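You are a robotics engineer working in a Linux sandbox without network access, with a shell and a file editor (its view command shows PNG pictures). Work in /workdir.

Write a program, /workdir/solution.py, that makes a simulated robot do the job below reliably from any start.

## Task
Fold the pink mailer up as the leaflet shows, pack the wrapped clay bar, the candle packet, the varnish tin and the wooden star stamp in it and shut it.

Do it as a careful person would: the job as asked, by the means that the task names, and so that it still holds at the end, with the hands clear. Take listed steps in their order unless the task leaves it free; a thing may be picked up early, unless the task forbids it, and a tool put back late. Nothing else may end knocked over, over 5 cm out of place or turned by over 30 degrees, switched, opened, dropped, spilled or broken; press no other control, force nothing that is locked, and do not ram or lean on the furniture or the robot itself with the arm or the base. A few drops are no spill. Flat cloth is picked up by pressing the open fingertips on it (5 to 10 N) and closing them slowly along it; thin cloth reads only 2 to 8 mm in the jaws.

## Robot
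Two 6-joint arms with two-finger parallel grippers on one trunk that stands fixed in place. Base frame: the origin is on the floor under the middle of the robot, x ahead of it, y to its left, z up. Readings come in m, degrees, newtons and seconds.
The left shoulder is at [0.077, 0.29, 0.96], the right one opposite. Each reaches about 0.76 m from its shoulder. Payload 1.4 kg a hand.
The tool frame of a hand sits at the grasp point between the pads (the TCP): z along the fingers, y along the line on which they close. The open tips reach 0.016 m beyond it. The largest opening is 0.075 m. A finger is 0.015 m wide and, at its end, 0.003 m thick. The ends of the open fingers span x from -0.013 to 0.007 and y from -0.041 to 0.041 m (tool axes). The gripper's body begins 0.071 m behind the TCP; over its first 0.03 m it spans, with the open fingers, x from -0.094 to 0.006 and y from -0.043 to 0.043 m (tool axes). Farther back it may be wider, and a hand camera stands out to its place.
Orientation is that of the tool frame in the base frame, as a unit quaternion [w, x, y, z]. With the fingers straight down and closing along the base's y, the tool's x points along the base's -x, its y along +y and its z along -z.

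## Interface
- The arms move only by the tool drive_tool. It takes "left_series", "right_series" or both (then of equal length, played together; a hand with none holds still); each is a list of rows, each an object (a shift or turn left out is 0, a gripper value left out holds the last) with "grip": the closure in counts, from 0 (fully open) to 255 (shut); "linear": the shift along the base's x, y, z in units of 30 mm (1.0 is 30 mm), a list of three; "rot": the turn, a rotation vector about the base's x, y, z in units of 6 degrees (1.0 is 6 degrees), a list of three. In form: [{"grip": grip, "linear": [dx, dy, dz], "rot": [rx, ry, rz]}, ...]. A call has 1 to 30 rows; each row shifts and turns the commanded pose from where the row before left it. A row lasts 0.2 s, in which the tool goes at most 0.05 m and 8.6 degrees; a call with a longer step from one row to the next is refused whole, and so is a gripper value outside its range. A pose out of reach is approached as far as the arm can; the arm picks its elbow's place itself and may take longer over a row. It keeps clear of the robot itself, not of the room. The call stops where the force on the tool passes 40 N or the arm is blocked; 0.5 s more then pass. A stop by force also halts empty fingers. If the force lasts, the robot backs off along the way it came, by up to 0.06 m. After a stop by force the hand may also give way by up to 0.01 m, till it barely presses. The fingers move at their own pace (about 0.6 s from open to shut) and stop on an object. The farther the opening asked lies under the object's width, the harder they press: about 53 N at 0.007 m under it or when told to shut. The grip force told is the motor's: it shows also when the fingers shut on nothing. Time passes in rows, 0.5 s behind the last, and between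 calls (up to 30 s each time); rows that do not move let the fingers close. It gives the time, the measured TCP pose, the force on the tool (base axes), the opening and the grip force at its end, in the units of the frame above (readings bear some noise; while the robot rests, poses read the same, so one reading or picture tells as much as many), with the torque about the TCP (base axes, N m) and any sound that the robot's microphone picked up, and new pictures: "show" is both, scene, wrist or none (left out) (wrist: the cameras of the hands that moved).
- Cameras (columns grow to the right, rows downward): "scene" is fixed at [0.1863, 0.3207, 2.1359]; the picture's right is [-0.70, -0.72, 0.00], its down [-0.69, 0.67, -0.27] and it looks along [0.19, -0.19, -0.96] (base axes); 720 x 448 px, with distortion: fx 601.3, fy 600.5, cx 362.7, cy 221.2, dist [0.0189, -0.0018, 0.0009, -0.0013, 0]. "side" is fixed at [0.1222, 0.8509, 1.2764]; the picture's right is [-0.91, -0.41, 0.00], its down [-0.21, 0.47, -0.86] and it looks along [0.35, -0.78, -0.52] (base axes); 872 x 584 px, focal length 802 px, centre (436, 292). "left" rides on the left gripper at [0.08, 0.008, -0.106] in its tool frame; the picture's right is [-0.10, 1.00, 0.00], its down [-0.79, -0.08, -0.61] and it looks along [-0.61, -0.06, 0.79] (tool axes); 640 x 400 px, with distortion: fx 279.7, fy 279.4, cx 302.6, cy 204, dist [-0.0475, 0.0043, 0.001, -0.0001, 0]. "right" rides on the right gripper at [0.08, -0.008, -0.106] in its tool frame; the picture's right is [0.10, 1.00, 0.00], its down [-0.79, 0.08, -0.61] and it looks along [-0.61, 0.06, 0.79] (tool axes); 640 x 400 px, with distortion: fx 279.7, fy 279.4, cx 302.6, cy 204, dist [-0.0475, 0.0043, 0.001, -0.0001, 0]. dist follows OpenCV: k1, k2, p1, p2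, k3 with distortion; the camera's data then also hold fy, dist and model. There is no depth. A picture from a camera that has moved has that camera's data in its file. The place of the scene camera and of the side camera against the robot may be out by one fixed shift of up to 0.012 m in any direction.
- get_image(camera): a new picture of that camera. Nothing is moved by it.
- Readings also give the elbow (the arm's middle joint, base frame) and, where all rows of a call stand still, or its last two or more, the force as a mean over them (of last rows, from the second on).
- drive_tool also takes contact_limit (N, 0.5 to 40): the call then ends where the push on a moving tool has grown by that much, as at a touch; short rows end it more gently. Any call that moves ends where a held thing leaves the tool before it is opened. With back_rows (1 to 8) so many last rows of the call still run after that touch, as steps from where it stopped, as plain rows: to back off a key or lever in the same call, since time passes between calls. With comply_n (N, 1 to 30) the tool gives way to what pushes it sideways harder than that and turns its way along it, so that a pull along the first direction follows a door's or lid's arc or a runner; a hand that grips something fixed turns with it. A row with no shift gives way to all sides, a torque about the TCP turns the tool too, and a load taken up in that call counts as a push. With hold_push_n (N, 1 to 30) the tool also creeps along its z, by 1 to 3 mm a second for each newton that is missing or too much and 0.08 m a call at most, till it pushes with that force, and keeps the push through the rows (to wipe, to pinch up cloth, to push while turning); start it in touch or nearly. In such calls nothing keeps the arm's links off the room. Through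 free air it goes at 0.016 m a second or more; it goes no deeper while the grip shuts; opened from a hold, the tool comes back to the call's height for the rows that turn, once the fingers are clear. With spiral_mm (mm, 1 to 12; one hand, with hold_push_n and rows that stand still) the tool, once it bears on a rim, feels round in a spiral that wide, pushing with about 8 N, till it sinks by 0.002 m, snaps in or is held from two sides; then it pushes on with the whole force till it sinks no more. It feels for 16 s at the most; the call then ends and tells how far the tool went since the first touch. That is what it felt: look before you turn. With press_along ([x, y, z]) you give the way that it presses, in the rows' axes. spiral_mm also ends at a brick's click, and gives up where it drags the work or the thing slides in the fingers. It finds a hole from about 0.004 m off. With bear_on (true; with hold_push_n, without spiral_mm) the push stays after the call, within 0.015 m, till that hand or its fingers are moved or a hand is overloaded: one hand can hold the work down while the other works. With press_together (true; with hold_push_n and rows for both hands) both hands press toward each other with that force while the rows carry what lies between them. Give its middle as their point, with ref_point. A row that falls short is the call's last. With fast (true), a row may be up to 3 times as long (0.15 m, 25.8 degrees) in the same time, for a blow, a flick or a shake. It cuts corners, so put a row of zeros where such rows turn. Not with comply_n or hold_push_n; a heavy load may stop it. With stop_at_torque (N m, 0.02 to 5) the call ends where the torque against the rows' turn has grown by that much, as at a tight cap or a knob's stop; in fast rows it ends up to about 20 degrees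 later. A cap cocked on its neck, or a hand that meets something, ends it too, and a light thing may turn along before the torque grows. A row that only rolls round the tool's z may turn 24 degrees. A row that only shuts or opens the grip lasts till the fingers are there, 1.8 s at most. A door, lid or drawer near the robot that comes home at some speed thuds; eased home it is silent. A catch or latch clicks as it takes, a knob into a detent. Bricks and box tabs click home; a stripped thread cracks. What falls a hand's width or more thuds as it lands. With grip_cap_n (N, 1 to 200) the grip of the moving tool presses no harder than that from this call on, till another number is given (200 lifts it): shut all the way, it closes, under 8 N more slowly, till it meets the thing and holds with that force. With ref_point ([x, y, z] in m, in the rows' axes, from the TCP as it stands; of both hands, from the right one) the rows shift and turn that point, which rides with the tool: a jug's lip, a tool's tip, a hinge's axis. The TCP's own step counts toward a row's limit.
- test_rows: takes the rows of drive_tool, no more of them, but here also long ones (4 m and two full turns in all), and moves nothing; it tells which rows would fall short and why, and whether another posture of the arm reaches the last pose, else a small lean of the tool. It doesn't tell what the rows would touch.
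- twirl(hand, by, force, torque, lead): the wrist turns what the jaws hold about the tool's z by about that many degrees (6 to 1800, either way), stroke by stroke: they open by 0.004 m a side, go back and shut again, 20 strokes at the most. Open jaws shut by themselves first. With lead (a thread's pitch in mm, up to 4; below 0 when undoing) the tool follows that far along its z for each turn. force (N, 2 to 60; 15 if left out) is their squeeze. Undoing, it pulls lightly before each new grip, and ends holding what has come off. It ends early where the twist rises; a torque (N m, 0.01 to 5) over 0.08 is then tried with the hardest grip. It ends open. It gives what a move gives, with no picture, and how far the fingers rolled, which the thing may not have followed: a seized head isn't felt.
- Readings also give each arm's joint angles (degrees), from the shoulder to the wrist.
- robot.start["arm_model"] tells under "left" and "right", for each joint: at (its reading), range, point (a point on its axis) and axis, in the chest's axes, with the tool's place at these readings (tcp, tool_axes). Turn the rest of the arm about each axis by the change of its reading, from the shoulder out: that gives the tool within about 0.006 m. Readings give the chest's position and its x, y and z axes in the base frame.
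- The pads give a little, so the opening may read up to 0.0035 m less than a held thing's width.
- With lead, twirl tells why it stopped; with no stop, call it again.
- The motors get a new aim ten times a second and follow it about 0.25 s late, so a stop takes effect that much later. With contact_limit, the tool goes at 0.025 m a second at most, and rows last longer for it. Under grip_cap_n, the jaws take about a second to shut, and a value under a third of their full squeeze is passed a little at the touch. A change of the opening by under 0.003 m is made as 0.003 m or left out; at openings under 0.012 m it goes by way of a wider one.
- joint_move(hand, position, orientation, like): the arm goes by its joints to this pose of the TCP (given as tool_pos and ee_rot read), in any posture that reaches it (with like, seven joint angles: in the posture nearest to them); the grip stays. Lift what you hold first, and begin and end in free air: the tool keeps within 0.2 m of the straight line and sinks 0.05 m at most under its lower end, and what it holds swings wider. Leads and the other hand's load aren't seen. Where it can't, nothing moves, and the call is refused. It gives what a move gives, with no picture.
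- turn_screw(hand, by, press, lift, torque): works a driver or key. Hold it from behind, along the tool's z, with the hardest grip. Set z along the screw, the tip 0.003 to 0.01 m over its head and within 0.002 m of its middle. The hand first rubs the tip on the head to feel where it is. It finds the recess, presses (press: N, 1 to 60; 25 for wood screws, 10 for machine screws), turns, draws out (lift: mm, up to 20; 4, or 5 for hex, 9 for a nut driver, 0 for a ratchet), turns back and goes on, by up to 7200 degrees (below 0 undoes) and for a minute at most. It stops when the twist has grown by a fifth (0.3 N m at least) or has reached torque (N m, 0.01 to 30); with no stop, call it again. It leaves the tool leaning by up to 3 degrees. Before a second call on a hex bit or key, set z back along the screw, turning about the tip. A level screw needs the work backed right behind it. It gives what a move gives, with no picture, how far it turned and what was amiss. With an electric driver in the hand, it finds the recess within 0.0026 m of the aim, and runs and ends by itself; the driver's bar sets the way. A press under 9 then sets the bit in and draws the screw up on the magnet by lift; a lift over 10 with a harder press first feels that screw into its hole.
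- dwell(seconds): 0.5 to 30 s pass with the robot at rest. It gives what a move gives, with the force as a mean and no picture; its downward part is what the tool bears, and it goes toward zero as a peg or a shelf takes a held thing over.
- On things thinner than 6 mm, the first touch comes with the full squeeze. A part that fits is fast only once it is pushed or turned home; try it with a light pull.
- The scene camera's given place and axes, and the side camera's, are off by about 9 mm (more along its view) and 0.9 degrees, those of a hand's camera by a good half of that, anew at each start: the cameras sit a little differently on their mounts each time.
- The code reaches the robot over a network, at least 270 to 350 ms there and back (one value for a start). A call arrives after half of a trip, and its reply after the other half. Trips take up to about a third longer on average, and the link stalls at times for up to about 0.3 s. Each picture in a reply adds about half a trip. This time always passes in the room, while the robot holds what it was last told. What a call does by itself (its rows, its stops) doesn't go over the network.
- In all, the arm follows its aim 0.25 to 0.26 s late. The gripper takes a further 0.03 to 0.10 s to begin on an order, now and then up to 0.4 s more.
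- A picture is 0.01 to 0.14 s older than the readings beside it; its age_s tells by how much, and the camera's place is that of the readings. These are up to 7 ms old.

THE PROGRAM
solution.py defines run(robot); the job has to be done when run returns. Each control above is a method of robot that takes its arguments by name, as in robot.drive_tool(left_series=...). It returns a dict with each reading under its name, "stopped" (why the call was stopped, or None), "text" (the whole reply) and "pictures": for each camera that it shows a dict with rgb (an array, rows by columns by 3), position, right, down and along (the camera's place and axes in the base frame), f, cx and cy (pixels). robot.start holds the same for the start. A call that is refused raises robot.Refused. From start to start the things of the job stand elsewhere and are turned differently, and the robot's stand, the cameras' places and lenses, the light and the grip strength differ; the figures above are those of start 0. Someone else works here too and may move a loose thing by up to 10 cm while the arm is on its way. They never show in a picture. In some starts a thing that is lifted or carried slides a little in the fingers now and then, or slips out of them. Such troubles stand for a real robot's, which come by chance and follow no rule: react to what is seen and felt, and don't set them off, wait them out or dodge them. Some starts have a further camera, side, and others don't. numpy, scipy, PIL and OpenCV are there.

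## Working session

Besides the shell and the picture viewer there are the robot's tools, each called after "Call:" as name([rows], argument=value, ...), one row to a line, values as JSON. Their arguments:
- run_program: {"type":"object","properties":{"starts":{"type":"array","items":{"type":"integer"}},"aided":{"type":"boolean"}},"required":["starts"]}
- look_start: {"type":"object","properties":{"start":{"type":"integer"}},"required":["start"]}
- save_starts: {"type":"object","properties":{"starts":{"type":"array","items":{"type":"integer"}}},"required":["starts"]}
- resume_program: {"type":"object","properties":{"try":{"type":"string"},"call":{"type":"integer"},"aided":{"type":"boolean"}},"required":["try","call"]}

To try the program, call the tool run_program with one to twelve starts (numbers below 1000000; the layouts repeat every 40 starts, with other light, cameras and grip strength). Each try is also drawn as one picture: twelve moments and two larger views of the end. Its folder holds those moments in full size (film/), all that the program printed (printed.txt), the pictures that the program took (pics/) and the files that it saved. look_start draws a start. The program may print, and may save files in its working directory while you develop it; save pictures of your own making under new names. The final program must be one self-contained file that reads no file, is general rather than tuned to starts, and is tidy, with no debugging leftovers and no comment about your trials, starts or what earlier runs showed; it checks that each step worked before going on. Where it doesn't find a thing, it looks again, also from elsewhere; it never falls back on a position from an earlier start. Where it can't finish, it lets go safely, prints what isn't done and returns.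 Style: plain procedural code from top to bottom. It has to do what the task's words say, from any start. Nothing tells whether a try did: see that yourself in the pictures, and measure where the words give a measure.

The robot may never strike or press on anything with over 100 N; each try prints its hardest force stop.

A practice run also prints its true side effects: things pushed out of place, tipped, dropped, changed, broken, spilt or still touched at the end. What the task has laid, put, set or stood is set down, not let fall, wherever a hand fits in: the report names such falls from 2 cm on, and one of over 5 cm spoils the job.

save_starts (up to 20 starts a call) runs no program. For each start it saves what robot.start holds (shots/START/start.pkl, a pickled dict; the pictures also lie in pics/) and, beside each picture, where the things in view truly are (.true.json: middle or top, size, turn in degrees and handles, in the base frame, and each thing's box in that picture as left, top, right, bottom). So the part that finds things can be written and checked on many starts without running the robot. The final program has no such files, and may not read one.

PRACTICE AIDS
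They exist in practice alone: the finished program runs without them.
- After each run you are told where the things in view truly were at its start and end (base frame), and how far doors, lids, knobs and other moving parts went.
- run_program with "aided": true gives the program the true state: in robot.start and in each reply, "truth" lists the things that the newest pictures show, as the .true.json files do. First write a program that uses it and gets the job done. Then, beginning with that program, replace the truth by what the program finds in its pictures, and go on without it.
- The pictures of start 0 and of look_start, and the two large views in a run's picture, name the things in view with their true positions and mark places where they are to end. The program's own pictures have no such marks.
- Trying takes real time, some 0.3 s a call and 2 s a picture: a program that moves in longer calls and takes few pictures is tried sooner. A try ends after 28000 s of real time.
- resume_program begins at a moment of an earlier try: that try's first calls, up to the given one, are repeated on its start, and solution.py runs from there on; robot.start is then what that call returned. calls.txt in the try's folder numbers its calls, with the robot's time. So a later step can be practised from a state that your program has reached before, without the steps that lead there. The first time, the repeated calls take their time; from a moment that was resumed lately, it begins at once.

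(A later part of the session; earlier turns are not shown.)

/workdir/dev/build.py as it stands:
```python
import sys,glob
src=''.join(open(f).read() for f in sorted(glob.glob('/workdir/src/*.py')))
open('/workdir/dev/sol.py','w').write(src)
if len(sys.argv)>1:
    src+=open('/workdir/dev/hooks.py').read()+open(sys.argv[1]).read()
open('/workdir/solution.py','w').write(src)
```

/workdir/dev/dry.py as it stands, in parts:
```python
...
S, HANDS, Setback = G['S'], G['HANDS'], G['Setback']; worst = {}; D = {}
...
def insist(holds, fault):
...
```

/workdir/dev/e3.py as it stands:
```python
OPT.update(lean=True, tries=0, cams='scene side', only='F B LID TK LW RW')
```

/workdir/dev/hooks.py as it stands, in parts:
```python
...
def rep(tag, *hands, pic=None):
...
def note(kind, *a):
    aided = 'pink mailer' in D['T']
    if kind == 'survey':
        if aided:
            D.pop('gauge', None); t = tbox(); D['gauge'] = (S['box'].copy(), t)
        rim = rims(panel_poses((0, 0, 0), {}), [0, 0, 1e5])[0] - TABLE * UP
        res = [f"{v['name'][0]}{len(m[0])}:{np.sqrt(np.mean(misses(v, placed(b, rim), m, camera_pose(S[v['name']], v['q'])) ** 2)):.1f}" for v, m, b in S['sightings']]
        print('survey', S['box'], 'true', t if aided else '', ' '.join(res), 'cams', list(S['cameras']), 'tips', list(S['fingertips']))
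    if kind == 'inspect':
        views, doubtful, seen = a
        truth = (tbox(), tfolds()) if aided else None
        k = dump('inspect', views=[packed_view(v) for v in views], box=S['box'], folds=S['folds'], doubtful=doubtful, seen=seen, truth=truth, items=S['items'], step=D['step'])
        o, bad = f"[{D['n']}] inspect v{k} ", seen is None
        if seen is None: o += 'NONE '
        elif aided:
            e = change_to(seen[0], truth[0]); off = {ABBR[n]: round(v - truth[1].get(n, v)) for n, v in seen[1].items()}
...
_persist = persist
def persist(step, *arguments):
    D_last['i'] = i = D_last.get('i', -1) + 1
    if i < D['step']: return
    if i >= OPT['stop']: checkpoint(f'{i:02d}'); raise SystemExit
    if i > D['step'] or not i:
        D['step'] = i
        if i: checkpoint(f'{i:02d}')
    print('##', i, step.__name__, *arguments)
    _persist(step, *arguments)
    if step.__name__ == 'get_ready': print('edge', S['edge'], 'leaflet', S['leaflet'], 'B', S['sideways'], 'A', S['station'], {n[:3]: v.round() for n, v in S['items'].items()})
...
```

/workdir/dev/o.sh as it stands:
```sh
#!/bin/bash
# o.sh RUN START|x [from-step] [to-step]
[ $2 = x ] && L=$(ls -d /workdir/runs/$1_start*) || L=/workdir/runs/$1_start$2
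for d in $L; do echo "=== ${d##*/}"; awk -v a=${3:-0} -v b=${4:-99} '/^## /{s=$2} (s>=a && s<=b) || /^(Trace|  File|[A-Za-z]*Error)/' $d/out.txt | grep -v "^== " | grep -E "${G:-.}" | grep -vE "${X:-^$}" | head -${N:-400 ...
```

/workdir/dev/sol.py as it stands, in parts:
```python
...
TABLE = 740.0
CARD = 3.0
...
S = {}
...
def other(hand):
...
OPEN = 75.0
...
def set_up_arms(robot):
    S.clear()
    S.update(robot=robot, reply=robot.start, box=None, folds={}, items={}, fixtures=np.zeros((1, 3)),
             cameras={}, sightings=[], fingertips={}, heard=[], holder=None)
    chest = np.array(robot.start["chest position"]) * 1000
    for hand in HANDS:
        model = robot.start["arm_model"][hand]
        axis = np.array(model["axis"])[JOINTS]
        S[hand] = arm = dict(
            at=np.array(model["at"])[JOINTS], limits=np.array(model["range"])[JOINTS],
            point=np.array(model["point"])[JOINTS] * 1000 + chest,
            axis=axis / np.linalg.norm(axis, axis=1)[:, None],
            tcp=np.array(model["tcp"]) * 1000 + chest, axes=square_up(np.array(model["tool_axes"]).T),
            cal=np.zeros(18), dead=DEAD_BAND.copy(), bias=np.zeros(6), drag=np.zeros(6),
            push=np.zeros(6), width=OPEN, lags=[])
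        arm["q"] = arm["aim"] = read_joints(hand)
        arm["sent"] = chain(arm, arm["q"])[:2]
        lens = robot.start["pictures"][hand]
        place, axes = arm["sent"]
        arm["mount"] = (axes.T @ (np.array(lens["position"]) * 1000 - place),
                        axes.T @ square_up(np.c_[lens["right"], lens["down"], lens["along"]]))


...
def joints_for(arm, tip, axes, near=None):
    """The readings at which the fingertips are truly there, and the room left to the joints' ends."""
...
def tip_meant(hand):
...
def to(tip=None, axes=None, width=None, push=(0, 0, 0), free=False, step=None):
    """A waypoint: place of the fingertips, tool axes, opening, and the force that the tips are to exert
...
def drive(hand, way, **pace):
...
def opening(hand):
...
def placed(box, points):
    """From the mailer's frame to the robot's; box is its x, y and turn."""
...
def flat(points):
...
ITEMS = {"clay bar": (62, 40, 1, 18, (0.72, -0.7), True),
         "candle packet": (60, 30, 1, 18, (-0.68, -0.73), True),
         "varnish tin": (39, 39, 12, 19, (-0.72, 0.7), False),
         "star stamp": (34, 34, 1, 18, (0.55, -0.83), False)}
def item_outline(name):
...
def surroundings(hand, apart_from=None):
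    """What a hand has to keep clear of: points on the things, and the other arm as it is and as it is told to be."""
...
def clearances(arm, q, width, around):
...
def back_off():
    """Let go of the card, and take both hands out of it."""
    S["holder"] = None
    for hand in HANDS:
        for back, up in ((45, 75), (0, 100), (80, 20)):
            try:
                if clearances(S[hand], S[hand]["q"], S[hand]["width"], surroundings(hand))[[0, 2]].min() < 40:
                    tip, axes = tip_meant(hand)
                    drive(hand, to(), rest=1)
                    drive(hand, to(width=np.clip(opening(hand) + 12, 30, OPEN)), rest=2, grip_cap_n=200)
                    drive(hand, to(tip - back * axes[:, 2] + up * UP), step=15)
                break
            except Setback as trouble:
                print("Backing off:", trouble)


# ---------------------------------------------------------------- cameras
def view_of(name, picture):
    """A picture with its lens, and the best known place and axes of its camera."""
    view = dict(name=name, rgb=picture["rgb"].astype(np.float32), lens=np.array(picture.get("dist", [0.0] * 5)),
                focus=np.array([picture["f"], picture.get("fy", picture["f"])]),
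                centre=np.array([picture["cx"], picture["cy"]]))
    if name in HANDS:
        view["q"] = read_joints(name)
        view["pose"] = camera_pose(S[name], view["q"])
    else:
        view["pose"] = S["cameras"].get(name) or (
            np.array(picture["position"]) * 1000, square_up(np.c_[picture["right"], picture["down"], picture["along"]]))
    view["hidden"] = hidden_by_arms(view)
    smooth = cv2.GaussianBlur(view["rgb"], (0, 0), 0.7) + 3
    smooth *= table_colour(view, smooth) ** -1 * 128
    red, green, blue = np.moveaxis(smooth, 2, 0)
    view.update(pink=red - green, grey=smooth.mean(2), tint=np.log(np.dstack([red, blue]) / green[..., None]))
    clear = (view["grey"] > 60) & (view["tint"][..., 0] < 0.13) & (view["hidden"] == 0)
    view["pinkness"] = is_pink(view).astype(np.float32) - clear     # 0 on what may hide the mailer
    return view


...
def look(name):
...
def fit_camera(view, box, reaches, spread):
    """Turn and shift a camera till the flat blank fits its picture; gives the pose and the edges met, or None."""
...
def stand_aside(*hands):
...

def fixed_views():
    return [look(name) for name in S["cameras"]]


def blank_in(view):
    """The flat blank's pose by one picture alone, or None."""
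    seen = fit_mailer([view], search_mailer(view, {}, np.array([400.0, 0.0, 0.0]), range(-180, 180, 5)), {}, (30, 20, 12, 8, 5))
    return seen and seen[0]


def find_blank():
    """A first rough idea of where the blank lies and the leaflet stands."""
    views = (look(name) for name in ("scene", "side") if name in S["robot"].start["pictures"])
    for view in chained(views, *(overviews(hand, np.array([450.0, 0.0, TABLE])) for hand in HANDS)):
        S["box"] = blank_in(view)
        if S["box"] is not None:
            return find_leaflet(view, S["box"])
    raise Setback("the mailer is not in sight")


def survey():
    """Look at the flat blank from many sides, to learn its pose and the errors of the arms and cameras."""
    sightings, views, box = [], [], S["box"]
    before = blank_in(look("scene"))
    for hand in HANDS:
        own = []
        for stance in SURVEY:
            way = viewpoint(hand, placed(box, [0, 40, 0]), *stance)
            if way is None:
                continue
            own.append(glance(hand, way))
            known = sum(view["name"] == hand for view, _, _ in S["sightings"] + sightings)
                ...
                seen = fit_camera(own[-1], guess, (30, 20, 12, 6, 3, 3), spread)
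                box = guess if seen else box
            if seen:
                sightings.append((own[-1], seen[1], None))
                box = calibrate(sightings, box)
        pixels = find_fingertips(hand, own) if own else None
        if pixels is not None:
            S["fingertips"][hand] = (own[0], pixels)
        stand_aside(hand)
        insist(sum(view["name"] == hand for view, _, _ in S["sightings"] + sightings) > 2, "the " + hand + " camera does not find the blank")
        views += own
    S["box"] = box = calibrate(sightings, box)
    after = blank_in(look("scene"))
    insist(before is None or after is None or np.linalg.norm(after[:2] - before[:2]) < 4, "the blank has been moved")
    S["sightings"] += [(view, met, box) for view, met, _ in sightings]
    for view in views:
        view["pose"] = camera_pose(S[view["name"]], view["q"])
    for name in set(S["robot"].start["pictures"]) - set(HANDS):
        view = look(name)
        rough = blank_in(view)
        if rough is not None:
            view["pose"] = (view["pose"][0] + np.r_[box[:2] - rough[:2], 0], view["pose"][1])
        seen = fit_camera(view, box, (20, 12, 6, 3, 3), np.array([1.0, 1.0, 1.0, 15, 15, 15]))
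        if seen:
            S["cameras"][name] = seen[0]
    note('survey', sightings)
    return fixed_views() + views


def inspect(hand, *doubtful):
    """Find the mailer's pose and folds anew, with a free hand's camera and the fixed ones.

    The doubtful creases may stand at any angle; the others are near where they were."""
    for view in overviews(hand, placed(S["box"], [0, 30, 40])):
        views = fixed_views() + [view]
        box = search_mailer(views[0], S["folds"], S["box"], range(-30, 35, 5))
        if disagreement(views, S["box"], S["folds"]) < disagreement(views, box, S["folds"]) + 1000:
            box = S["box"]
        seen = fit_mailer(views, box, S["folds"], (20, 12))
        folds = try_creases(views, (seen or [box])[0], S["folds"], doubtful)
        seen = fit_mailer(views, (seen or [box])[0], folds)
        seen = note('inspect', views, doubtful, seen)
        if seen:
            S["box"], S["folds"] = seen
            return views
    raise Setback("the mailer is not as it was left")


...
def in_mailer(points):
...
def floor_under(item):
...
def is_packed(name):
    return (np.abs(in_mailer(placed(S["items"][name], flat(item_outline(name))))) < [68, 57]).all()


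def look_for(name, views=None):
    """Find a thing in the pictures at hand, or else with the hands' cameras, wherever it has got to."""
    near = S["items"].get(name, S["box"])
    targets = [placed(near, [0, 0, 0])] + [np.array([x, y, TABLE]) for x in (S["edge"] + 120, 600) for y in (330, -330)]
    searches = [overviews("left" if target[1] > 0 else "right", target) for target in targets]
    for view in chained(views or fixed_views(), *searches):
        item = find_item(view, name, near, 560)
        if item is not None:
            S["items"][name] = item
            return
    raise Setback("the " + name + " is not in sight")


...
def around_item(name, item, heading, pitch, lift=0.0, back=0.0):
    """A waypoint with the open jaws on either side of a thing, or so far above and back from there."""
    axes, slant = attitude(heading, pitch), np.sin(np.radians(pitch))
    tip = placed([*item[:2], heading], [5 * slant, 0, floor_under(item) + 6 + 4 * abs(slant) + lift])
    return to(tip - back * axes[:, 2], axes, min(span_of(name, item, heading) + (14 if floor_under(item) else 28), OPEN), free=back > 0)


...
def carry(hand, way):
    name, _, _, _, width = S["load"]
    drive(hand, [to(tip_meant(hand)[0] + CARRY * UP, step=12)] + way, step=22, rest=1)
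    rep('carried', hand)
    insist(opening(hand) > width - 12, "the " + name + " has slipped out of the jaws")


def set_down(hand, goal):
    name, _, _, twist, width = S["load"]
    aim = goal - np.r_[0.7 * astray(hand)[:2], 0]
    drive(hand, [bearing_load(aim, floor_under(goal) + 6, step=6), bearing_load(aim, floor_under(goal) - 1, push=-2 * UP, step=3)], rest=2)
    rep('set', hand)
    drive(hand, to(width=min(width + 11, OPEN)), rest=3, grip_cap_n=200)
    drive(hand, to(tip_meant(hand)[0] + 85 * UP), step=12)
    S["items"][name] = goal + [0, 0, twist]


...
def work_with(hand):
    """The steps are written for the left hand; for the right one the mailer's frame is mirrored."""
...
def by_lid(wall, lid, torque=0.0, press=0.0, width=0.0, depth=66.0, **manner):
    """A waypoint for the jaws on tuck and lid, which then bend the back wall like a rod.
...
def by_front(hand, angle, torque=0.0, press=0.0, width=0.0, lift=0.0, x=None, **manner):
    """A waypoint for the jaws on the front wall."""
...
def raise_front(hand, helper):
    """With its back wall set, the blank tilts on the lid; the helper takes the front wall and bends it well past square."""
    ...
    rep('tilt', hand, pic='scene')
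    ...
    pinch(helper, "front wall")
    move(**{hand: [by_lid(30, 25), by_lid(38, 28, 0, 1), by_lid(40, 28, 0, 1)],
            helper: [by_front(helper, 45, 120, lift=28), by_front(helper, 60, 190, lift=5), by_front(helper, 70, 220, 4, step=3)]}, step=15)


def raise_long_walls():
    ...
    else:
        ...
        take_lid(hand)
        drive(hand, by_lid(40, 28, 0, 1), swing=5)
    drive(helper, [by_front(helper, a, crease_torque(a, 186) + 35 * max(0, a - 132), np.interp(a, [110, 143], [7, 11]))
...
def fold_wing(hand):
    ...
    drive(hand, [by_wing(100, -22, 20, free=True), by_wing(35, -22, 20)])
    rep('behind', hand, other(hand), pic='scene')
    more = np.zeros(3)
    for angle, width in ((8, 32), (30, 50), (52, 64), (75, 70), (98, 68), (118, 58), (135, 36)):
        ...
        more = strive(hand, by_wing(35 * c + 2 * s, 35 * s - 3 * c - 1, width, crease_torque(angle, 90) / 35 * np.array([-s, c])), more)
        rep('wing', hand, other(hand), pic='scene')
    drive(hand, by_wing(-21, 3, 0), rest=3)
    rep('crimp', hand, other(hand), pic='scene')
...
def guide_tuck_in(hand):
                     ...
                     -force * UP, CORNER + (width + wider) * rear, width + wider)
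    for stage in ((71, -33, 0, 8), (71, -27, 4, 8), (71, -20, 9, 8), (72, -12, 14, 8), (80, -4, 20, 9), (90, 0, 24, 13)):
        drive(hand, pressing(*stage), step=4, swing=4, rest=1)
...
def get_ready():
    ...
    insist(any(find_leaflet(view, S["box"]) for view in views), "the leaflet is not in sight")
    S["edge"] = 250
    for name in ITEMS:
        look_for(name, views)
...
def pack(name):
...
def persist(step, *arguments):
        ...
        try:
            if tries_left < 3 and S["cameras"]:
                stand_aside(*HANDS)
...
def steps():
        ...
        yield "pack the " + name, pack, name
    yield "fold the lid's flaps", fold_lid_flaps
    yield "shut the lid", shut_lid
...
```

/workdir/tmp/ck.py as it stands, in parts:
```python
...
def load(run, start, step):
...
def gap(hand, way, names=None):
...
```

```bash
cd /workdir && W=210 dev/o.sh 074 13 5 6; W=210 dev/o.sh 074 1 6 6
```

```text
=== 074_start13
## 5 lay_blank
[74] inspect v7 err[0 -0.4 -0 ] || [461.6 -115.2 -85.6] 
[81] inspect v8 err[-0.7 0.1 -0.1] || [462.3 -90.2 -56.6] 
[88] inspect v9 err[-0.7 0.2 0.1] || [462.2 -57.2 -9.6] 
[94] inspect v10 err[0 0.3 0.6] || [459.2 -58.1 -4.6] 
survey [459.2 -57.6 -4.2] true [462 -46 -3] l219:1.0 l198:1.2 l181:0.7 l223:0.8 l150:0.8 l163:0.9 r146:1.2 r177:1.2 r163:1.3 r141:1.4 r182:0.8 r156:0.9 r132:2.0 l156:1.1 l177:1.2 l147:0.9 l150:0.7 l196:1.2 l172
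## 6 raise_long_walls
[123] seat |l [-44 254 4] e[-1 0 0] F[0 -4 -8] w50.2 | 
[125] top |l [-38 250 28] e[-2 0 -2] F[-2 -2 9] w50.4 | dM[0 0 0] LID=4 B=3
[129] pinch lid |l [-1 183 91] e[-1 4 -4] F[0 -2 0] w2.3 | 
[131] back |l [-7 20 157] e[-7 -18 2] F[2 -4 -9] w2.7 |r [18 -28 -4] e[-7 -2 -9] F[0 1 -19] w0.0 | dM[-4.2 3.8 3 ] TK=-6 LID=-10 B=107
[136] tilt |l [2 198 57] e[2 -2 -3] F[-2 2 1] w2.3 | dM[-3.3 4.8 2 ] t24 B=45
[138] pinch front wall |r [3 -60 51] e[3 -1 -2] F[1 2 0] w2.2 | 
[141] front |l [-2 183 83] e[-2 -3 -1] F[-2 0 2] w2.3 |r [-1 -53 1] e[-1 -7 -9] F[-4 2 -2] w2.3 | dM[-0.5 9 2 ] F=143 LID=-4 LFE=-17 B=34 RFE=-17
[144] back |l [-11 10 134] e[-11 -11 5] F[3 1 -22] w2.3 |r [-4 -80 7] e[-4 -21 -8] F[-2 2 -5] w2.2 | dM[0.5 28.1 2 ] F=84 LID=-63 B=142 LFE=-4 RFE=-4 LBE=-8
[151] inspect v11 err[-0 -0.4 0.1] || [467 -70.7 -5.2] F=78 B=71 LID=-26 LFE=-4 RFE=-4
=== 074_start1
## 6 raise_long_walls
[124] seat |r [43 255 3] e[0 0 0] F[0 -4 -10] w49.8 | 
[126] top |r [38 250 28] e[2 -1 -2] F[1 -3 4] w49.8 | dM[0 0 0] LID=3 B=3
[130] pinch lid |r [1 184 91] e[1 6 -4] F[-1 -4 -1] w2.2 | 
[132] back |r [1 24 158] e[1 -14 3] F[0 -5 -4] w2.6 |l [-22 -27 2] e[4 -1 -3] F[0 1 -18] w0.0 | dM[1 -0.1 -1 ] TK=-6 LID=-8 B=105
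[137] tilt |r [1 200 58] e[1 0 -2] F[-1 0 2] w2.2 | dM[-3.8 2.3 -1 ] t24 B=44
[139] pinch front wall |l [-1 -60 52] e[-1 0 -2] F[-1 1 0] w2.1 | 
 ! 141 drive_tool the left forearm leant on something, up to 4 N
[142] front |r [3 187 82] e[3 1 -2] F[0 -3 0] w2.2 |l [0 -54 12] e[0 -8 3] F[1 3 -4] w2.2 | dM[-3.5 5.3 -1 ] t4 F=138 RFE=-7 LFE=-7 B=35
[145] back |r [7 17 132] e[7 -4 3] F[-2 -1 -22] w2.2 |l [2 -72 9] e[2 -13 -6] F[3 1 -2] w2.1 | dM[-3.8 13.4 -3 ] F=81 LID=-60 B=141
[152] inspect v11 err[-0.1 0.7 -0.6] || [430.2 57.7 -175.3] F=76 B=70 LID=-25
```

```bash
cd /workdir && python3 dev/build.py && cat > tmp/a.py <<'E'
from ck import *
for st in (0, 1, 5, 13, 22, 35):
    load('074', st, 6); hand, helper = work_with(S['first'])
    for wall, lid in ((40, 28), (36, 12), (30, 8)):
        S['folds'].update(back=wall - 5., lid=lid - wall + 2., front=143.)
        w = by_lid(wall, lid); q, room = joints_for(S[hand], w['tip'], w['axes']); S[hand].update(q=q, aim=q, width=0)
        w = by_front(helper, 143)
        q2 = joints_for(S[helper], w['tip'], w['axes'])[0]
        r, g = gap(helper, w, ['back', 'lid', 'tuck', 'left wing', 'right wing', 'left back ear', 'right back ear'])
        print(st, helper, S['box'].round(), (wall, lid), 'room', round(room), r, {k: v for k, v in g.items() if v[0] < 22}, 'cl', clearances(S[helper], q2, 0, surroundings(helper))[1:], 'own', clearances(S[hand], q, 0, surroundings(hand))[2:])
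E
cd tmp && python3 a.py
```

```text
0 right [438. -53.  -3.] (40, 28) room 35 27 {'lid': (3, 17)} cl [13.3  5.7 92.5] own [ 79.8 119.8]
0 right [438. -53.  -3.] (36, 12) room 22 27 {} cl [33.8  5.7 92.5] own [ 29.3 136.5]
0 right [438. -53.  -3.] (30, 8) room 13 27 {} cl [43.9  5.7 92.5] own [ 10.7 136.8]
1 left [ 428.   56. -176.] (40, 28) room 32 24 {'lid': (3, 17)} cl [13.4  5.7 86.9] own [ 79.8 116.5]
1 left [ 428.   56. -176.] (36, 12) room 18 24 {} cl [33.7  5.7 86.9] own [ 29.3 128.2]
1 left [ 428.   56. -176.] (30, 8) room 7 24 {} cl [43.7  5.7 86.9] own [ 10.7 128.6]
5 left [ 441.   51. -178.] (40, 28) room 33 25 {'lid': (6, 17)} cl [13.3  5.7 90.1] own [ 79.8 117.8]
5 left [ 441.   51. -178.] (36, 12) room 22 25 {} cl [34.9  5.7 90.1] own [ 29.3 133.4]
5 left [ 441.   51. -178.] (30, 8) room 9 25 {} cl [45.2  5.7 90.1] own [ 10.7 133.6]
13 right [459. -58.  -4.] (40, 28) room 34 28 {'lid': (5, 17)} cl [ 13.3   5.7 100.5] own [ 79.7 123.9]
13 right [459. -58.  -4.] (36, 12) room 21 28 {} cl [ 34.6   5.7 100.5] own [ 29.3 141.6]
13 right [459. -58.  -4.] (30, 8) room 18 28 {} cl [ 45.    5.7 100.5] own [ 10.7 154.3]
22 left [ 440.   57. -176.] (40, 28) room 33 30 {'lid': (3, 17)} cl [13.3  5.7 96.8] own [ 79.7 123.5]
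22 left [ 440.   57. -176.] (36, 12) room 20 30 {} cl [33.5  5.7 96.8] own [ 29.3 134.7]
22 left [ 440.   57. -176.] (30, 8) room 18 30 {} cl [43.6  5.7 96.8] own [ 10.7 143.3]
35 right [420. -63.   5.] (40, 28) room 17 28 {'lid': (17, 17)} cl [16.8  5.7 83. ] own [79.8 72. ]
35 right [420. -63.   5.] (36, 12) room -2 28 {} cl [41.9  5.7 83. ] own [29.3 68.6]
35 right [420. -63.   5.] (30, 8) room -13 28 {} cl [53.1  5.7 83. ] own [10.7 66. ]
```

```bash
cd /workdir && python3 - <<'E'
def edit(p, *pairs):
    s=open(p).read()
    for a,b in pairs:
        assert s.count(a)==1, (p, a, s.count(a))
        s=s.replace(a,b)
    open(p,'w').write(s)
open('dev/ed.py','w').write('''def edit(p, *pairs):
    p = '/workdir/src/' + p + '.py' if '/' not in p else p
    s=open(p).read()
    for a,b in pairs:
        assert s.count(a)==1, (p, a, s.count(a))
        s=s.replace(a,b)
    open(p,'w').write(s)
def between(p, a, b, new):
    p = '/workdir/src/' + p + '.py' if '/' not in p else p
    s=open(p).read(); i=s.index(a); j=s.index(b, i) if b else len(s)
    open(p,'w').write(s[:i]+new+s[j:])
''')
import sys; sys.path.insert(0,'dev')
from ed import *
edit('d_fold', ('[by_lid(30, 25), by_lid(38, 28, 0, 1), by_lid(40, 28, 0, 1)]','[by_lid(30, 23), by_lid(37, 22, 0, 1), by_lid(39, 19, 0, 1)]'),
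 ('drive(hand, by_lid(40, 28, 0, 1), swing=5)','drive(hand, by_lid(39, 19, 0, 1), swing=5)'))
edit('e_lid', ('((71, -33, 0, 8), (71, -27, 4, 8), (71, -20, 9, 8), (72, -12, 14, 8), (80, -4, 20, 9), (90, 0, 24, 13))','((71, -33, 0, 5.5), (71, -27, 4, 5.5), (72, -20, 9, 5.5), (75, -12, 14, 6), (82, -4, 20, 8), (90, 0, 24, 12))'),
 ("        rep('wing', hand, other(hand), pic='scene')\n","        rep('wing', hand)\n"), ("    rep('behind', hand, other(hand), pic='scene')\n",""))
edit('a_core', ('cameras={}, sightings','scene=None, load=None, sightings'))
edit('b_see', ('S["cameras"].get(name) or (','S["scene"] or ('))
between('c_survey','def fixed_views','def blank_in','')
edit('c_survey', ('''    views = (look(name) for name in ("scene", "side") if name in S["robot"].start["pictures"])
    for view in chained(views, *(overviews''','''    for view in chained([look("scene")], *(overviews'''),
 ('''    sightings, views, box = [], [], S["box"]
''','''    sightings, views, scenes, box = [], [], [], S["box"]
'''),
 ('''        stand_aside(hand)
        insist(sum(''','''        scenes.append(look("scene"))
        stand_aside(hand)
        insist(sum('''),
 ('''    after = blank_in(look("scene"))
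''','''    scene = look("scene")
    after = blank_in(scene)
'''),
 ('''    for name in set(S["robot"].start["pictures"]) - set(HANDS):
        view = look(name)
        rough = blank_in(view)
        if rough is not None:
            view["pose"] = (view["pose"][0] + np.r_[box[:2] - rough[:2], 0], view["pose"][1])
        seen = fit_camera(view, box, (20, 12, 6, 3, 3), np.array([1.0, 1.0, 1.0, 15, 15, 15]))
        if seen:
            S["cameras"][name] = seen[0]
    note('survey', sightings)
    return fixed_views() + views
''','''    if after is not None:
        scene["pose"] = (scene["pose"][0] + np.r_[box[:2] - after[:2], 0], scene["pose"][1])
    seen = fit_camera(scene, box, (20, 12, 6, 3, 3), np.array([1.0, 1.0, 1.0, 15, 15, 15]))
    insist(seen, "the scene camera does not find the blank")
    S["scene"] = seen[0]
    note('survey', sightings)
    return [dict(view, pose=S["scene"]) for view in [scene] + scenes] + views
'''),
 ('with a free hand\'s camera and the fixed ones.','with a free hand\'s camera and the scene camera.'),
 ('views = fixed_views() + [view]','views = [look("scene"), view]'))
edit('c_things', ('views or fixed_views()','views or [look("scene")]'), ('for x in (S["edge"] + 120, 600)','for x in (380, 600)'),
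 ('''    return (np.abs(in_mailer(placed(S["items"][name], flat(item_outline(name))))) < [68, 57]).all()''',
  '''    return (np.abs(in_mailer(placed(S["items"][name], flat(item_outline(name)))) - [0, 4]) < [69, 55]).all()'''),
 ('floor_under(item) + 6 + 4 * abs(slant)','floor_under(item) + 7 + 4 * abs(slant)'),
 ('''    drive(hand, to(width=min(width + 11, OPEN)), rest=3, grip_cap_n=200)
''','''    drive(hand, to(), rest=1)
    drive(hand, to(width=min(width + 11, OPEN)), rest=3, grip_cap_n=200)
    S["load"] = None
'''),
 ('''    insist(opening(hand) > width - 12, "the " + name + " has slipped out of the jaws")''','''    insist(opening(hand) > width - 12, "the " + name + " has slipped out of the jaws")'''))
edit('a_shape', ('''            try:
                if clearances(''','''            try:
                if S["load"] and opening(hand) > 20 and S[hand]["width"] == 0:
                    drive(hand, to(np.r_[tip_meant(hand)[0][:2], TABLE + S["load"][1][2] + CARD]), step=6, rest=2)
                if clearances('''),
 ('''                print("Backing off:", trouble)
''','''                print("Backing off:", trouble)
    S["load"] = None
'''), ('Let go of the card, and take both hands out of it.','Set down what is carried, let go of the card, and take both hands out of it.'))
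edit('f_run', ('    S["edge"] = 250\n',''), ('if tries_left < 3 and S["cameras"]:','if tries_left < 3 and S["scene"]:'),
 ('''def persist(step''','''def check_contents():
    for name in ITEMS:
        pack(name)


def persist(step'''),
 ('''    yield "fold the lid's flaps"''','''    yield "see that all four things are in", check_contents
    yield "fold the lid's flaps"'''))
edit('/workdir/dev/hooks.py', ("'cams', list(S['cameras']), ", ""))
E
grep -n "cameras\|fixed_views" src/*.py dev/dry.py dev/hooks.py; cat dev/dry.py
```

```text
src/b_see.py:3:# ---------------------------------------------------------------- cameras
src/b_see.py:280:    """Fit both arms' errors and the flat blank's pose to the edges that the hands' cameras met.
src/c_survey.py:61:    """Look at the flat blank from many sides, to learn its pose and the errors of the arms and cameras."""
src/c_things.py:23:    """Find a thing in the pictures at hand, or else with the hands' cameras, wherever it has got to."""
dev/dry.py:61:    S['cameras'] = {'scene': D['view']['pose']}
dev/dry.py:96:         glance=glance, look_for=look_for, find_blank=find_blank, persist=persist, look=nothing, fixed_views=lambda: [D['view']], find_item=lambda view, name, near, *a: S['items'][name], print=nothing)
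"""dry run of the whole job on the layouts: perfect robot, true vision; reports setbacks, joint room and gaps"""
import sys, pickle, os, numpy as np, traceback, time, glob, json
os.environ.update(OMP_NUM_THREADS='1', OPENBLAS_NUM_THREADS='1')
G = {'__name__': 'x'}; exec(compile(open('/workdir/dev/sol.py').read(), 'sol.py', 'exec'), G)
np.set_printoptions(precision=1, suppress=True, linewidth=220)
S, HANDS, Setback = G['S'], G['HANDS'], G['Setback']; worst = {}; D = {}
TN={'clay bar':'wrapped clay bar','candle packet':'candle packet','varnish tin':'varnish tin','star stamp':'wooden star stamp'}
def truth(s):
    T={}
    for f in glob.glob(f'/workdir/shots/{s}/pics/*.true.json'):
        d=json.load(open(f)); d=d if isinstance(d,list) else d.get('things',d)
        for t in d: T[t['name']]=t
    return T
def pose(t): return np.array([t['centre'][0]*1000,t['centre'][1]*1000,t['yaw']])
def mark(k, v, tag=''):
    if v < worst.get(k, (1e9,))[0]: worst[k] = (round(float(v), 1), tag)
def where(n=3):
    return '>'.join([f'{f.name}:{f.lineno}' for f in traceback.extract_stack() if f.filename == 'sol.py' and f.name not in ('move', 'drive', 'send', 'run', 'persist')][-n:])
def local(p): return (np.asarray(p) - [*S['box'][:2], 740]) @ G['about_z'](S['box'][2])
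def send(aims, show=None, **options):
    tag = where(2); qs = {h: S[h].get('dry', S[h]['aim']) for h in HANDS}; ws = {h: S[h]['width'] for h in HANDS}
    fix = G['cKDTree'](S['fixtures'])
    items = [n for n in S['items'] if n not in D.get('in', []) and not any(f in where(9) for f in ('park', 'put_in'))]
    its = G['cKDTree'](np.vstack([G['placed'](S['items'][n], G['SPECKLES'][n]) for n in items] + [np.zeros((1, 3))]))
    for k, poses in enumerate(zip(*aims.values())):
        for h, (p, a, w) in zip(aims, poses):
            qs[h] = G['solve'](S[h], p, a, qs[h])[0]; ws[h] = w; S[h]['dry'] = qs[h]; S[h]['sent'] = (p, a)
            room = np.minimum(qs[h] - S[h]['limits'][:, 0], S[h]['limits'][:, 1] - qs[h])
            if room.min() < 3: mark(f'room {tag}', room.min(), f'{h} J{room.argmin()+1}')
        if k % 2: continue
        b = {h: G['balls'](S[h], qs[h], ws[h]) for h in HANDS}
        g = G['cdist'](b['left'][:, :3], b['right'][:, :3]) - b['left'][:, 3:] - b['right'][:, 3]; i = np.unravel_index(g.argmin(), g.shape)
        if g.min() < 8: mark(f'arms {tag}', g.min(), str(tuple(map(int, i))))
        for h in aims:
            low = b[h][6:][b[h][6:, 2] - b[h][6:, 3] < 925]
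            if len(low) and (low[:, 0] - low[:, 3]).min() < 172: mark(f'body {tag}', (low[:, 0] - low[:, 3]).min() - 170, h)
            d = (fix.query(b[h][4:, :3], distance_upper_bound=100)[0] - b[h][4:, 3]).min()
            if d < 12: mark(f'leaflet {tag}', d, h)
            d = (its.query(b[h][4:, :3], distance_upper_bound=100)[0] - b[h][4:, 3]).min()
            if d < 6: mark(f'items {tag}', d, h)
    D['rows'] += len(next(iter(aims.values()))) + 5
    for h in aims:
        t = G['balls'](S[h], S[h]['q'], S[h]['width'])[:-22]
        if (t[:, 2] - t[:, 3]).min() < 742: mark(f'table {tag}', (t[:, 2] - t[:, 3]).min() - 740, h)
_route = G['find_route']
def find_route(hand, goal, width):
    t = time.time(); r = _route(hand, goal, width)
    if r[1] > 8: mark(f'route {where(4)[:-22]}', -r[1], f'{hand} {time.time() - t:.0f}s')
    return r
_insist = G['insist']
def insist(holds, fault):
    if any(w in fault for w in ('clear way', 'cannot')): _insist(holds, fault)
def survey():
    for hand in HANDS:
        n = 0
        for stance in G['SURVEY']:
            way = G['viewpoint'](hand, G['placed'](S['box'], [0, 40, 0]), *stance)
            if way is not None: n += 1; G['drive'](hand, way)
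        if n < 6: mark(f'survey {hand} {where(1)}', n)
        G['stand_aside'](hand)
    S['cameras'] = {'scene': D['view']['pose']}
    return [D['view']]
def inspect(hand, *doubtful):
    if not any(True for _ in G['overviews'](hand, G['placed'](S['box'], [0, 30, 40]))): raise Setback('no overview')
def glance(hand, way): G['drive'](hand, way); return True
def look_for(name, views=None):
    if name not in S['items']:
        S['items'][name] = pose(D['T'][TN[name]]) if TN[name] in D['T'] else S['box'] + [0, 400 * (1 if name[0] == 'c' else -1), 0]
def find_blank(): S['box'] = pose(D['T']['pink mailer']); G['find_leaflet'](D['view'], S['box'])
def persist(step, *a):
    t = time.time(); r = D['rows']
    try: step(*a)
    except Setback as e:
        D['fail'] = f'{step.__name__}{a}: {e} ' + '>'.join(f'{f.name}:{f.lineno}' for f in traceback.extract_tb(e.__traceback__)[2:] if f.name not in ('move', 'drive', 'insist', '_insist', 'leg_length', '<genexpr>', '<listcomp>')); raise
    if VERBOSE: print('  ', step.__name__, a, D['rows'] - r, f'{time.time() - t:.1f}s', S['box'])
    if step.__name__ == 'pack': D.setdefault('in', []).append(a[0])
    if step.__name__ == STOP: raise SystemExit
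def counted(name):
    f = G[name]
    def g(*a): D[name] = D.get(name, 0) + 1; return f(*a)
    G[name] = g
_chart = G['chart']
def chart(views, test):
    share, seen = _chart(views, test)
    if test is G['is_table']:
        fill = np.zeros(seen.shape, bool); fill[(D['edge'] + 50) // 5:170, (800 - 540) // 5:(800 + 490) // 5] = True
        share = np.where(fill & (~seen | (G['cv2'].dilate((~seen).astype(np.uint8), np.ones((15, 15))) > 0)), 1, share)
    return share, seen
_table = G['find_table']
def find_table(views, box):
    G['chart'] = _chart; _table(views, box); D['edge'] = int(S['edge']); G['chart'] = chart; _table(views, box); S['edge'] = D['edge']; G['chart'] = _chart
G['find_table'] = find_table
counted('park'); counted('slide_blank')
nothing = lambda *a, **k: None
G.update(send=send, rep=nothing, note=lambda k, *a: a[-1], learn_friction=nothing, anchor=nothing, call=lambda *a, **k: S['reply'], find_route=find_route, insist=insist, survey=survey, inspect=inspect,
         glance=glance, look_for=look_for, find_blank=find_blank, persist=persist, look=nothing, fixed_views=lambda: [D['view']], find_item=lambda view, name, near, *a: S['items'][name], print=nothing)
_set_up, _read = G['set_up_arms'], G['read_joints']
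def set_up_arms(robot):
    G['read_joints'] = _read; _set_up(robot)
    v = G['view_of']('scene', robot.start['pictures']['scene'])
    r = G['fit_camera'](v, pose(D['T']['pink mailer']), (24,16,10,6,3,3), np.array([1,1,1,12,12,12.]))
    if r: v['pose'] = r[0]
    D['view'] = v; G['read_joints'] = lambda h: S[h]['q'].copy()
G.update(set_up_arms=set_up_arms, opening=lambda h: 30.0)
args = sys.argv[1:]; VERBOSE = '-v' in args; STOP = next((a[2:] for a in args if a.startswith('-s')), None)
for s in [int(a) for a in args if a[0] != '-']:
    class R: start = pickle.load(open(f'/workdir/shots/{s}/start.pkl', 'rb'))
    D.clear(); D.update(T=truth(s), rows=0); worst.clear(); t0 = time.time()
    try: G['run'](R)
    except SystemExit: pass
    print(s, 'box', pose(D['T']['pink mailer']).round(), 'edge', S['edge'], 'B', S.get('sideways'), 'A', S['station'][0].round() if 'station' in S else '', 'rows', D['rows'], 'parks', D.get('park', 0), 'slides', D.get('slide_blank', 0), f'{time.time()-t0:.0f}s')
    if 'fail' in D: print('   FAIL', D['fail'])
    for k, v in worst.items(): print('    ', k, *v)
    sys.stdout.flush()
```

```bash
cd /workdir && sed -i "s/S\['cameras'\] = {'scene': D\['view'\]\['pose'\]}/S['scene'] = D['view']['pose']/" dev/dry.py && python3 dev/build.py && (python3 dev/dry.py 2 24 3 > tmp/d1.txt & python3 dev/dry.py 35 32 6 > tmp/d2.txt; wait) ; cat tmp/d1.txt tmp/d2.txt | cut -c1-150; echo "OPT.update(lean=True, tries=4, cams='scene', only='')" > dev/e3.py; python3 dev/build.py dev/e3.py
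```

```text
2 box [474.  39. -58.] edge 300 B [440. -60.   0.] A 425.0 rows 4994 parks 3 slides 2 19s
24 box [294. -54. -72.] edge 155 B [358.8 -60.    0. ] A 396.0 rows 4900 parks 2 slides 3 15s
     body hold_at_station:1601>hold_by_front:1572 -8.1 left
     body hold_at_station:1602>shift_box:1581 0.7 left
     body fold_ear:1619>travel:560 -8.9 right
     body fold_ears:1663>fold_ear:1619 -13.1 right
     body fold_ears:1663>fold_ear:1620 1.2 right
3 box [ 378.  -62. -104.] edge 195 B [416.3  60.  180. ] A 425.0 rows 5035 parks 3 slides 3 15s
35 box [473. -73.  65.] edge 200 B [412.1 -60.    0. ] A 425.0 rows 4960 parks 3 slides 2 17s
32 box [ 361. -179.   -6.] edge 170 B [366.2 -60.    0. ] A 399.0 rows 4779 parks 2 slides 1 16s
     body hold_at_station:1601>hold_by_front:1572 -3.1 left
     body fold_ear:1619>travel:560 -5.4 right
     body fold_ears:1663>fold_ear:1619 -9.6 right
6 box [ 388. -106.   23.] edge 205 B [440. -60.   0.] A 425.0 rows 5011 parks 4 slides 1 14s
```

Call:
run_program(starts=[2,3,4,6,7,8,10,11,14,15,24,32], aided=true)

```text
start 2: the program ran to its end; ended at 962 s after 469 calls; force stops 0; side effects: none; picture: runs/083_start2/film.png
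truly, at the start (base frame, m): pink mailer middle [0.474, 0.039, 0.741], turned -58.0 degrees; wrapped clay bar middle [0.413, 0.441, 0.749], turned 101.0 degrees; pink mailer inside top [0.477, 0.041, 0.743], turned -58.0 degrees; candle packet middle [0.723, 0.311, 0.749], turned 90.0 degrees; varnish tin middle [0.378, -0.139, 0.749], turned 5.0 degrees; wooden star stamp middle [0.47, -0.213, 0.749], turned -57.0 degrees; pink mailer left inner wall middle [0.375, 0.199, 0.741], turned to 0.0 degrees (shut 90.0, open 0.0); pink mailer left wall top middle [0.392, 0.171, 0.741], turned to 0.0 degrees (shut 90.0, open 0.0); pink mailer left outer wall middle [0.409, 0.144, 0.741], turned to -0.0 degrees (shut 90.0, open 0.0); pink mailer left back ear middle [0.486, 0.181, 0.741], turned to 0.0 degrees (shut 90.0, open 0.0); pink mailer left front ear middle [0.342, 0.092, 0.741], turned to -0.0 degrees (shut 90.0, open 0.0); pink mailer left lid wing middle [0.565, 0.217, 0.741], turned to 0.0 degrees (shut 90.0, open 0.0); pink mailer back wall middle [0.547, 0.084, 0.741], turned to -0.0 degrees (shut 90.0, open 0.0); pink mailer front wall middle [0.401, -0.006, 0.741], turned to 0.0 degrees (shut 90.0, open 0.0); pink mailer lid middle [0.619, 0.129, 0.741], turned to -0.0 degrees (shut 90.0, open 0.0); pink mailer tuck flap middle [0.688, 0.171, 0.741], turned to -0.0 degrees (shut 90.0, open 0.0)
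truly, at the end (base frame, m): pink mailer middle [0.43, 0.035, 0.741], turned -91.0 degrees; wrapped clay bar middle [0.413, 0.441, 0.749], turned 101.0 degrees; pink mailer inside top [0.434, 0.035, 0.743], turned -91.0 degrees; candle packet middle [0.489, 0.365, 0.749], turned 144.0 degrees; varnish tin middle [0.389, -0.375, 0.749], turned 6.0 degrees; wooden star stamp middle [0.512, -0.356, 0.749], turned -52.0 degrees; pink mailer right inner wall middle [0.429, -0.068, 0.805], turned to 71.3 degrees (shut 90.0, open 0.0); pink mailer right wall top middle [0.429, -0.095, 0.791], turned to 36.0 degrees (shut 90.0, open 0.0); pink mailer right front ear middle [0.391, -0.054, 0.774], turned to 89.4 degrees (shut 90.0, open 0.0); pink mailer right outer wall middle [0.429, -0.077, 0.765], turned to 51.2 degrees (shut 90.0, open 0.0); pink mailer right back ear middle [0.472, -0.059, 0.776], turned to 79.6 degrees (shut 90.0, open 0.0); pink mailer left front ear middle [0.393, 0.126, 0.774], turned to 89.9 degrees (shut 90.0, open 0.0); pink mailer left wall top middle [0.432, 0.182, 0.774], turned to 0.7 degrees (shut 90.0, open 0.0); pink mailer left back ear middle [0.474, 0.129, 0.776], turned to 81.1 degrees (shut 90.0, open 0.0); pink mailer left outer wall middle [0.432, 0.154, 0.757], turned to 31.0 degrees (shut 90.0, open 0.0); pink mailer right lid wing middle [0.547, -0.069, 0.834], turned to 0.1 degrees (shut 90.0, open 0.0)
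truly, parts that move: pink mailer left inner wall turns from 90 (shut) to 0 (open) degrees: 0 at the start, 0 to 7.9 on the way, 0.8 at the end; pink mailer left wall top turns from 90 (shut) to 0 (open) degrees: 0 at the start, -0.1 to 8.9 on the way, 0.7 at the end; pink mailer left outer wall turns from 90 (shut) to 0 (open) degrees: -0 at the start, -0.1 to 85.4 on the way, 31 at the end; pink mailer left back ear turns from 90 (shut) to 0 (open) degrees: 0 at the start, -1.8 to 152.8 on the way, 81.1 at the end; pink mailer left front ear turns from 90 (shut) to 0 (open) degrees: -0 at the start, -17.4 to 172 on the way, 89.9 at the end; pink mailer left lid wing turns from 90 (shut) to 0 (open) degrees: 0 at the start, 0 to 0.1 on the way, 0 at the end; pink mailer back wall turns from 90 (shut) to 0 (open) degrees: -0 at the start, -0 to 141.5 on the way, 82.6 at the end; pink mailer front wall turns from 90 (shut) to 0 (open) degrees: 0 at the start, 0 to 142.9 on the way, 89.1 at the end

start 3: the program ran to its end; ended at 182 s after 88 calls; force stops 1, the hardest at 40 N; side effects: none; picture: runs/083_start3/film.png
truly, at the start (base frame, m): pink mailer middle [0.378, -0.062, 0.741], turned -104.0 degrees; wrapped clay bar middle [0.477, 0.336, 0.749], turned 65.0 degrees; pink mailer inside top [0.382, -0.063, 0.743], turned -104.0 degrees; candle packet middle [0.522, 0.149, 0.749], turned -167.0 degrees; varnish tin middle [0.474, -0.356, 0.749], turned 78.0 degrees; wooden star stamp middle [0.252, -0.297, 0.749], turned 94.0 degrees; pink mailer right front ear middle [0.267, -0.152, 0.741], turned to -0.0 degrees (shut 90.0, open 0.0); pink mailer right outer wall middle [0.347, -0.181, 0.741], turned to -0.0 degrees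 (shut 90.0, open 0.0); pink mailer right wall top middle [0.339, -0.213, 0.741], turned to 0.0 degrees (shut 90.0, open 0.0); pink mailer right inner wall middle [0.331, -0.244, 0.741], turned to 0.0 degrees (shut 90.0, open 0.0); pink mailer front wall middle [0.295, -0.041, 0.741], turned to 0.0 degrees (shut 90.0, open 0.0); pink mailer right back ear middle [0.431, -0.195, 0.741], turned to 0.0 degrees (shut 90.0, open 0.0); pink mailer back wall middle [0.461, -0.084, 0.741], turned to -0.0 degrees (shut 90.0, open 0.0); roller hand crank middle [0.394, 0.639, 0.761], turned -82.0 degrees; pink mailer left front ear middle [0.325, 0.07, 0.741], turned to -0.0 degrees (shut 90.0, open 0.0); pink mailer right lid wing middle [0.518, -0.205, 0.741], turned to 0.0 degrees (shut 90.0, open 0.0)
truly, at the end (base frame, m): pink mailer middle [0.378, -0.062, 0.741], turned -104.0 degrees; wrapped clay bar middle [0.428, 0.352, 0.749], turned 63.0 degrees; pink mailer inside top [0.382, -0.063, 0.743], turned -104.0 degrees; candle packet middle [0.522, 0.149, 0.749], turned -167.0 degrees; varnish tin middle [0.474, -0.356, 0.749], turned 78.0 degrees; wooden star stamp middle [0.252, -0.297, 0.749], turned 94.0 degrees; pink mailer left inner wall middle [0.425, 0.12, 0.741], turned to 0.0 degrees (shut 90.0, open 0.0); pink mailer left wall top middle [0.417, 0.089, 0.741], turned to 0.0 degrees (shut 90.0, open 0.0); pink mailer left outer wall middle [0.409, 0.057, 0.741], turned to -0.0 degrees (shut 90.0, open 0.0); pink mailer left front ear middle [0.325, 0.07, 0.741], turned to -0.0 degrees (shut 90.0, open 0.0); roller side plate middle [0.51, 0.669, 0.758], turned -90.0 degrees; cheek rest middle [0.51, 0.665, 0.746], turned -90.0 degrees; pink mailer right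 inner wall middle [0.331, -0.244, 0.741], turned to 0.0 degrees (shut 90.0, open 0.0); pink mailer left back ear middle [0.489, 0.028, 0.741], turned to 0.0 degrees (shut 90.0, open 0.0); pink mailer right wall top middle [0.339, -0.213, 0.741], turned to 0.0 degrees (shut 90.0, open 0.0); pink mailer right outer wall middle [0.347, -0.181, 0.741], turned to -0.0 degrees (shut 90.0, open 0.0)
truly, parts that move: pink mailer right front ear turns from 90 (shut) to 0 (open) degrees: -0 at the start, -0 to -0 on the way, -0 at the end; pink mailer right outer wall turns from 90 (shut) to 0 (open) degrees: -0 at the start, -0 to -0 on the way, -0 at the end; pink mailer right wall top turns from 90 (shut) to 0 (open) degrees: 0 at the start, 0 to 0 on the way, 0 at the end; pink mailer right inner wall turns from 90 (shut) to 0 (open) degrees: 0 at the start, 0 to 0 on the way, 0 at the end; pink mailer front wall turns from 90 (shut) to 0 (open) degrees: 0 at the start, 0 to 0 on the way, 0 at the end; pink mailer right back ear turns from 90 (shut) to 0 (open) degrees: 0 at the start, 0 to 0 on the way, 0 at the end; pink mailer back wall turns from 90 (shut) to 0 (open) degrees: -0 at the start, -0 to -0 on the way, -0 at the end; pink mailer left front ear turns from 90 (shut) to 0 (open) degrees: -0 at the start, -0 to -0 on the way, -0 at the end

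start 4: the program ran to its end; ended at 938 s after 437 calls; force stops 0; side effects: none; picture: runs/083_start4/film.png
truly, at the start (base frame, m): pink mailer middle [0.41, -0.037, 0.741], turned 63.0 degrees; wrapped clay bar middle [0.353, 0.265, 0.749], turned 21.0 degrees; pink mailer inside top [0.406, -0.035, 0.743], turned 63.0 degrees; candle packet middle [0.61, 0.219, 0.749], turned 9.0 degrees; varnish tin middle [0.341, -0.347, 0.749], turned -115.0 degrees; wooden star stamp middle [0.435, -0.264, 0.749], turned -101.0 degrees; pink mailer right lid wing middle [0.303, 0.133, 0.741], turned to 0.0 degrees (shut 90.0, open 0.0); pink mailer right back ear middle [0.385, 0.104, 0.741], turned to 0.0 degrees (shut 90.0, open 0.0); pink mailer lid middle [0.257, 0.039, 0.741], turned to -0.0 degrees (shut 90.0, open 0.0); pink mailer back wall middle [0.333, 0.002, 0.741], turned to -0.0 degrees (shut 90.0, open 0.0); pink mailer tuck flap middle [0.185, 0.075, 0.741], turned to -0.0 degrees (shut 90.0, open 0.0); pink mailer right outer wall middle [0.465, 0.073, 0.741], turned to -0.0 degrees (shut 90.0, open 0.0); pink mailer left inner wall middle [0.326, -0.205, 0.741], turned to 0.0 degrees (shut 90.0, open 0.0); pink mailer left wall top middle [0.34, -0.176, 0.741], turned to 0.0 degrees (shut 90.0, open 0.0); pink mailer right wall top middle [0.479, 0.103, 0.741], turned to 0.0 degrees (shut 90.0, open 0.0); pink mailer left outer wall middle [0.355, -0.147, 0.741], turned to -0.0 degrees (shut 90.0, open 0.0)
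truly, at the end (base frame, m): pink mailer middle [0.439, 0.009, 0.741], turned -91.0 degrees; wrapped clay bar middle [0.391, 0.403, 0.749], turned 63.0 degrees; pink mailer inside top [0.443, 0.009, 0.743], turned -91.0 degrees; candle packet middle [0.491, 0.364, 0.749], turned 54.0 degrees; varnish tin middle [0.341, -0.347, 0.749], turned -115.0 degrees; wooden star stamp middle [0.442, -0.375, 0.749], turned -56.0 degrees; pink mailer right wall top middle [0.437, -0.081, 0.801], turned to 87.4 degrees (shut 90.0, open 0.0); pink mailer right lid wing middle [0.52, -0.097, 0.85], turned to 0.1 degrees (shut 90.0, open 0.0); pink mailer right inner wall middle [0.437, -0.078, 0.772], turned to 92.7 degrees (shut 90.0, open 0.0); pink mailer right outer wall middle [0.437, -0.085, 0.771], turned to 89.6 degrees (shut 90.0, open 0.0); pink mailer right front ear middle [0.405, -0.081, 0.77], turned to 89.5 degrees (shut 90.0, open 0.0); pink mailer right back ear middle [0.469, -0.082, 0.77], turned to 89.5 degrees (shut 90.0, open 0.0); pink mailer lid middle [0.522, 0.007, 0.849], turned to -28.1 degrees (shut 90.0, open 0.0); pink mailer left lid wing middle [0.525, 0.111, 0.85], turned to 0.1 degrees (shut 90.0, open 0.0); pink mailer front wall middle [0.382, 0.01, 0.771], turned to 89.7 degrees (shut 90.0, open 0.0); pink mailer tuck flap middle [0.56, 0.006, 0.92], turned to 0.8 degrees (shut 90.0, open 0.0)
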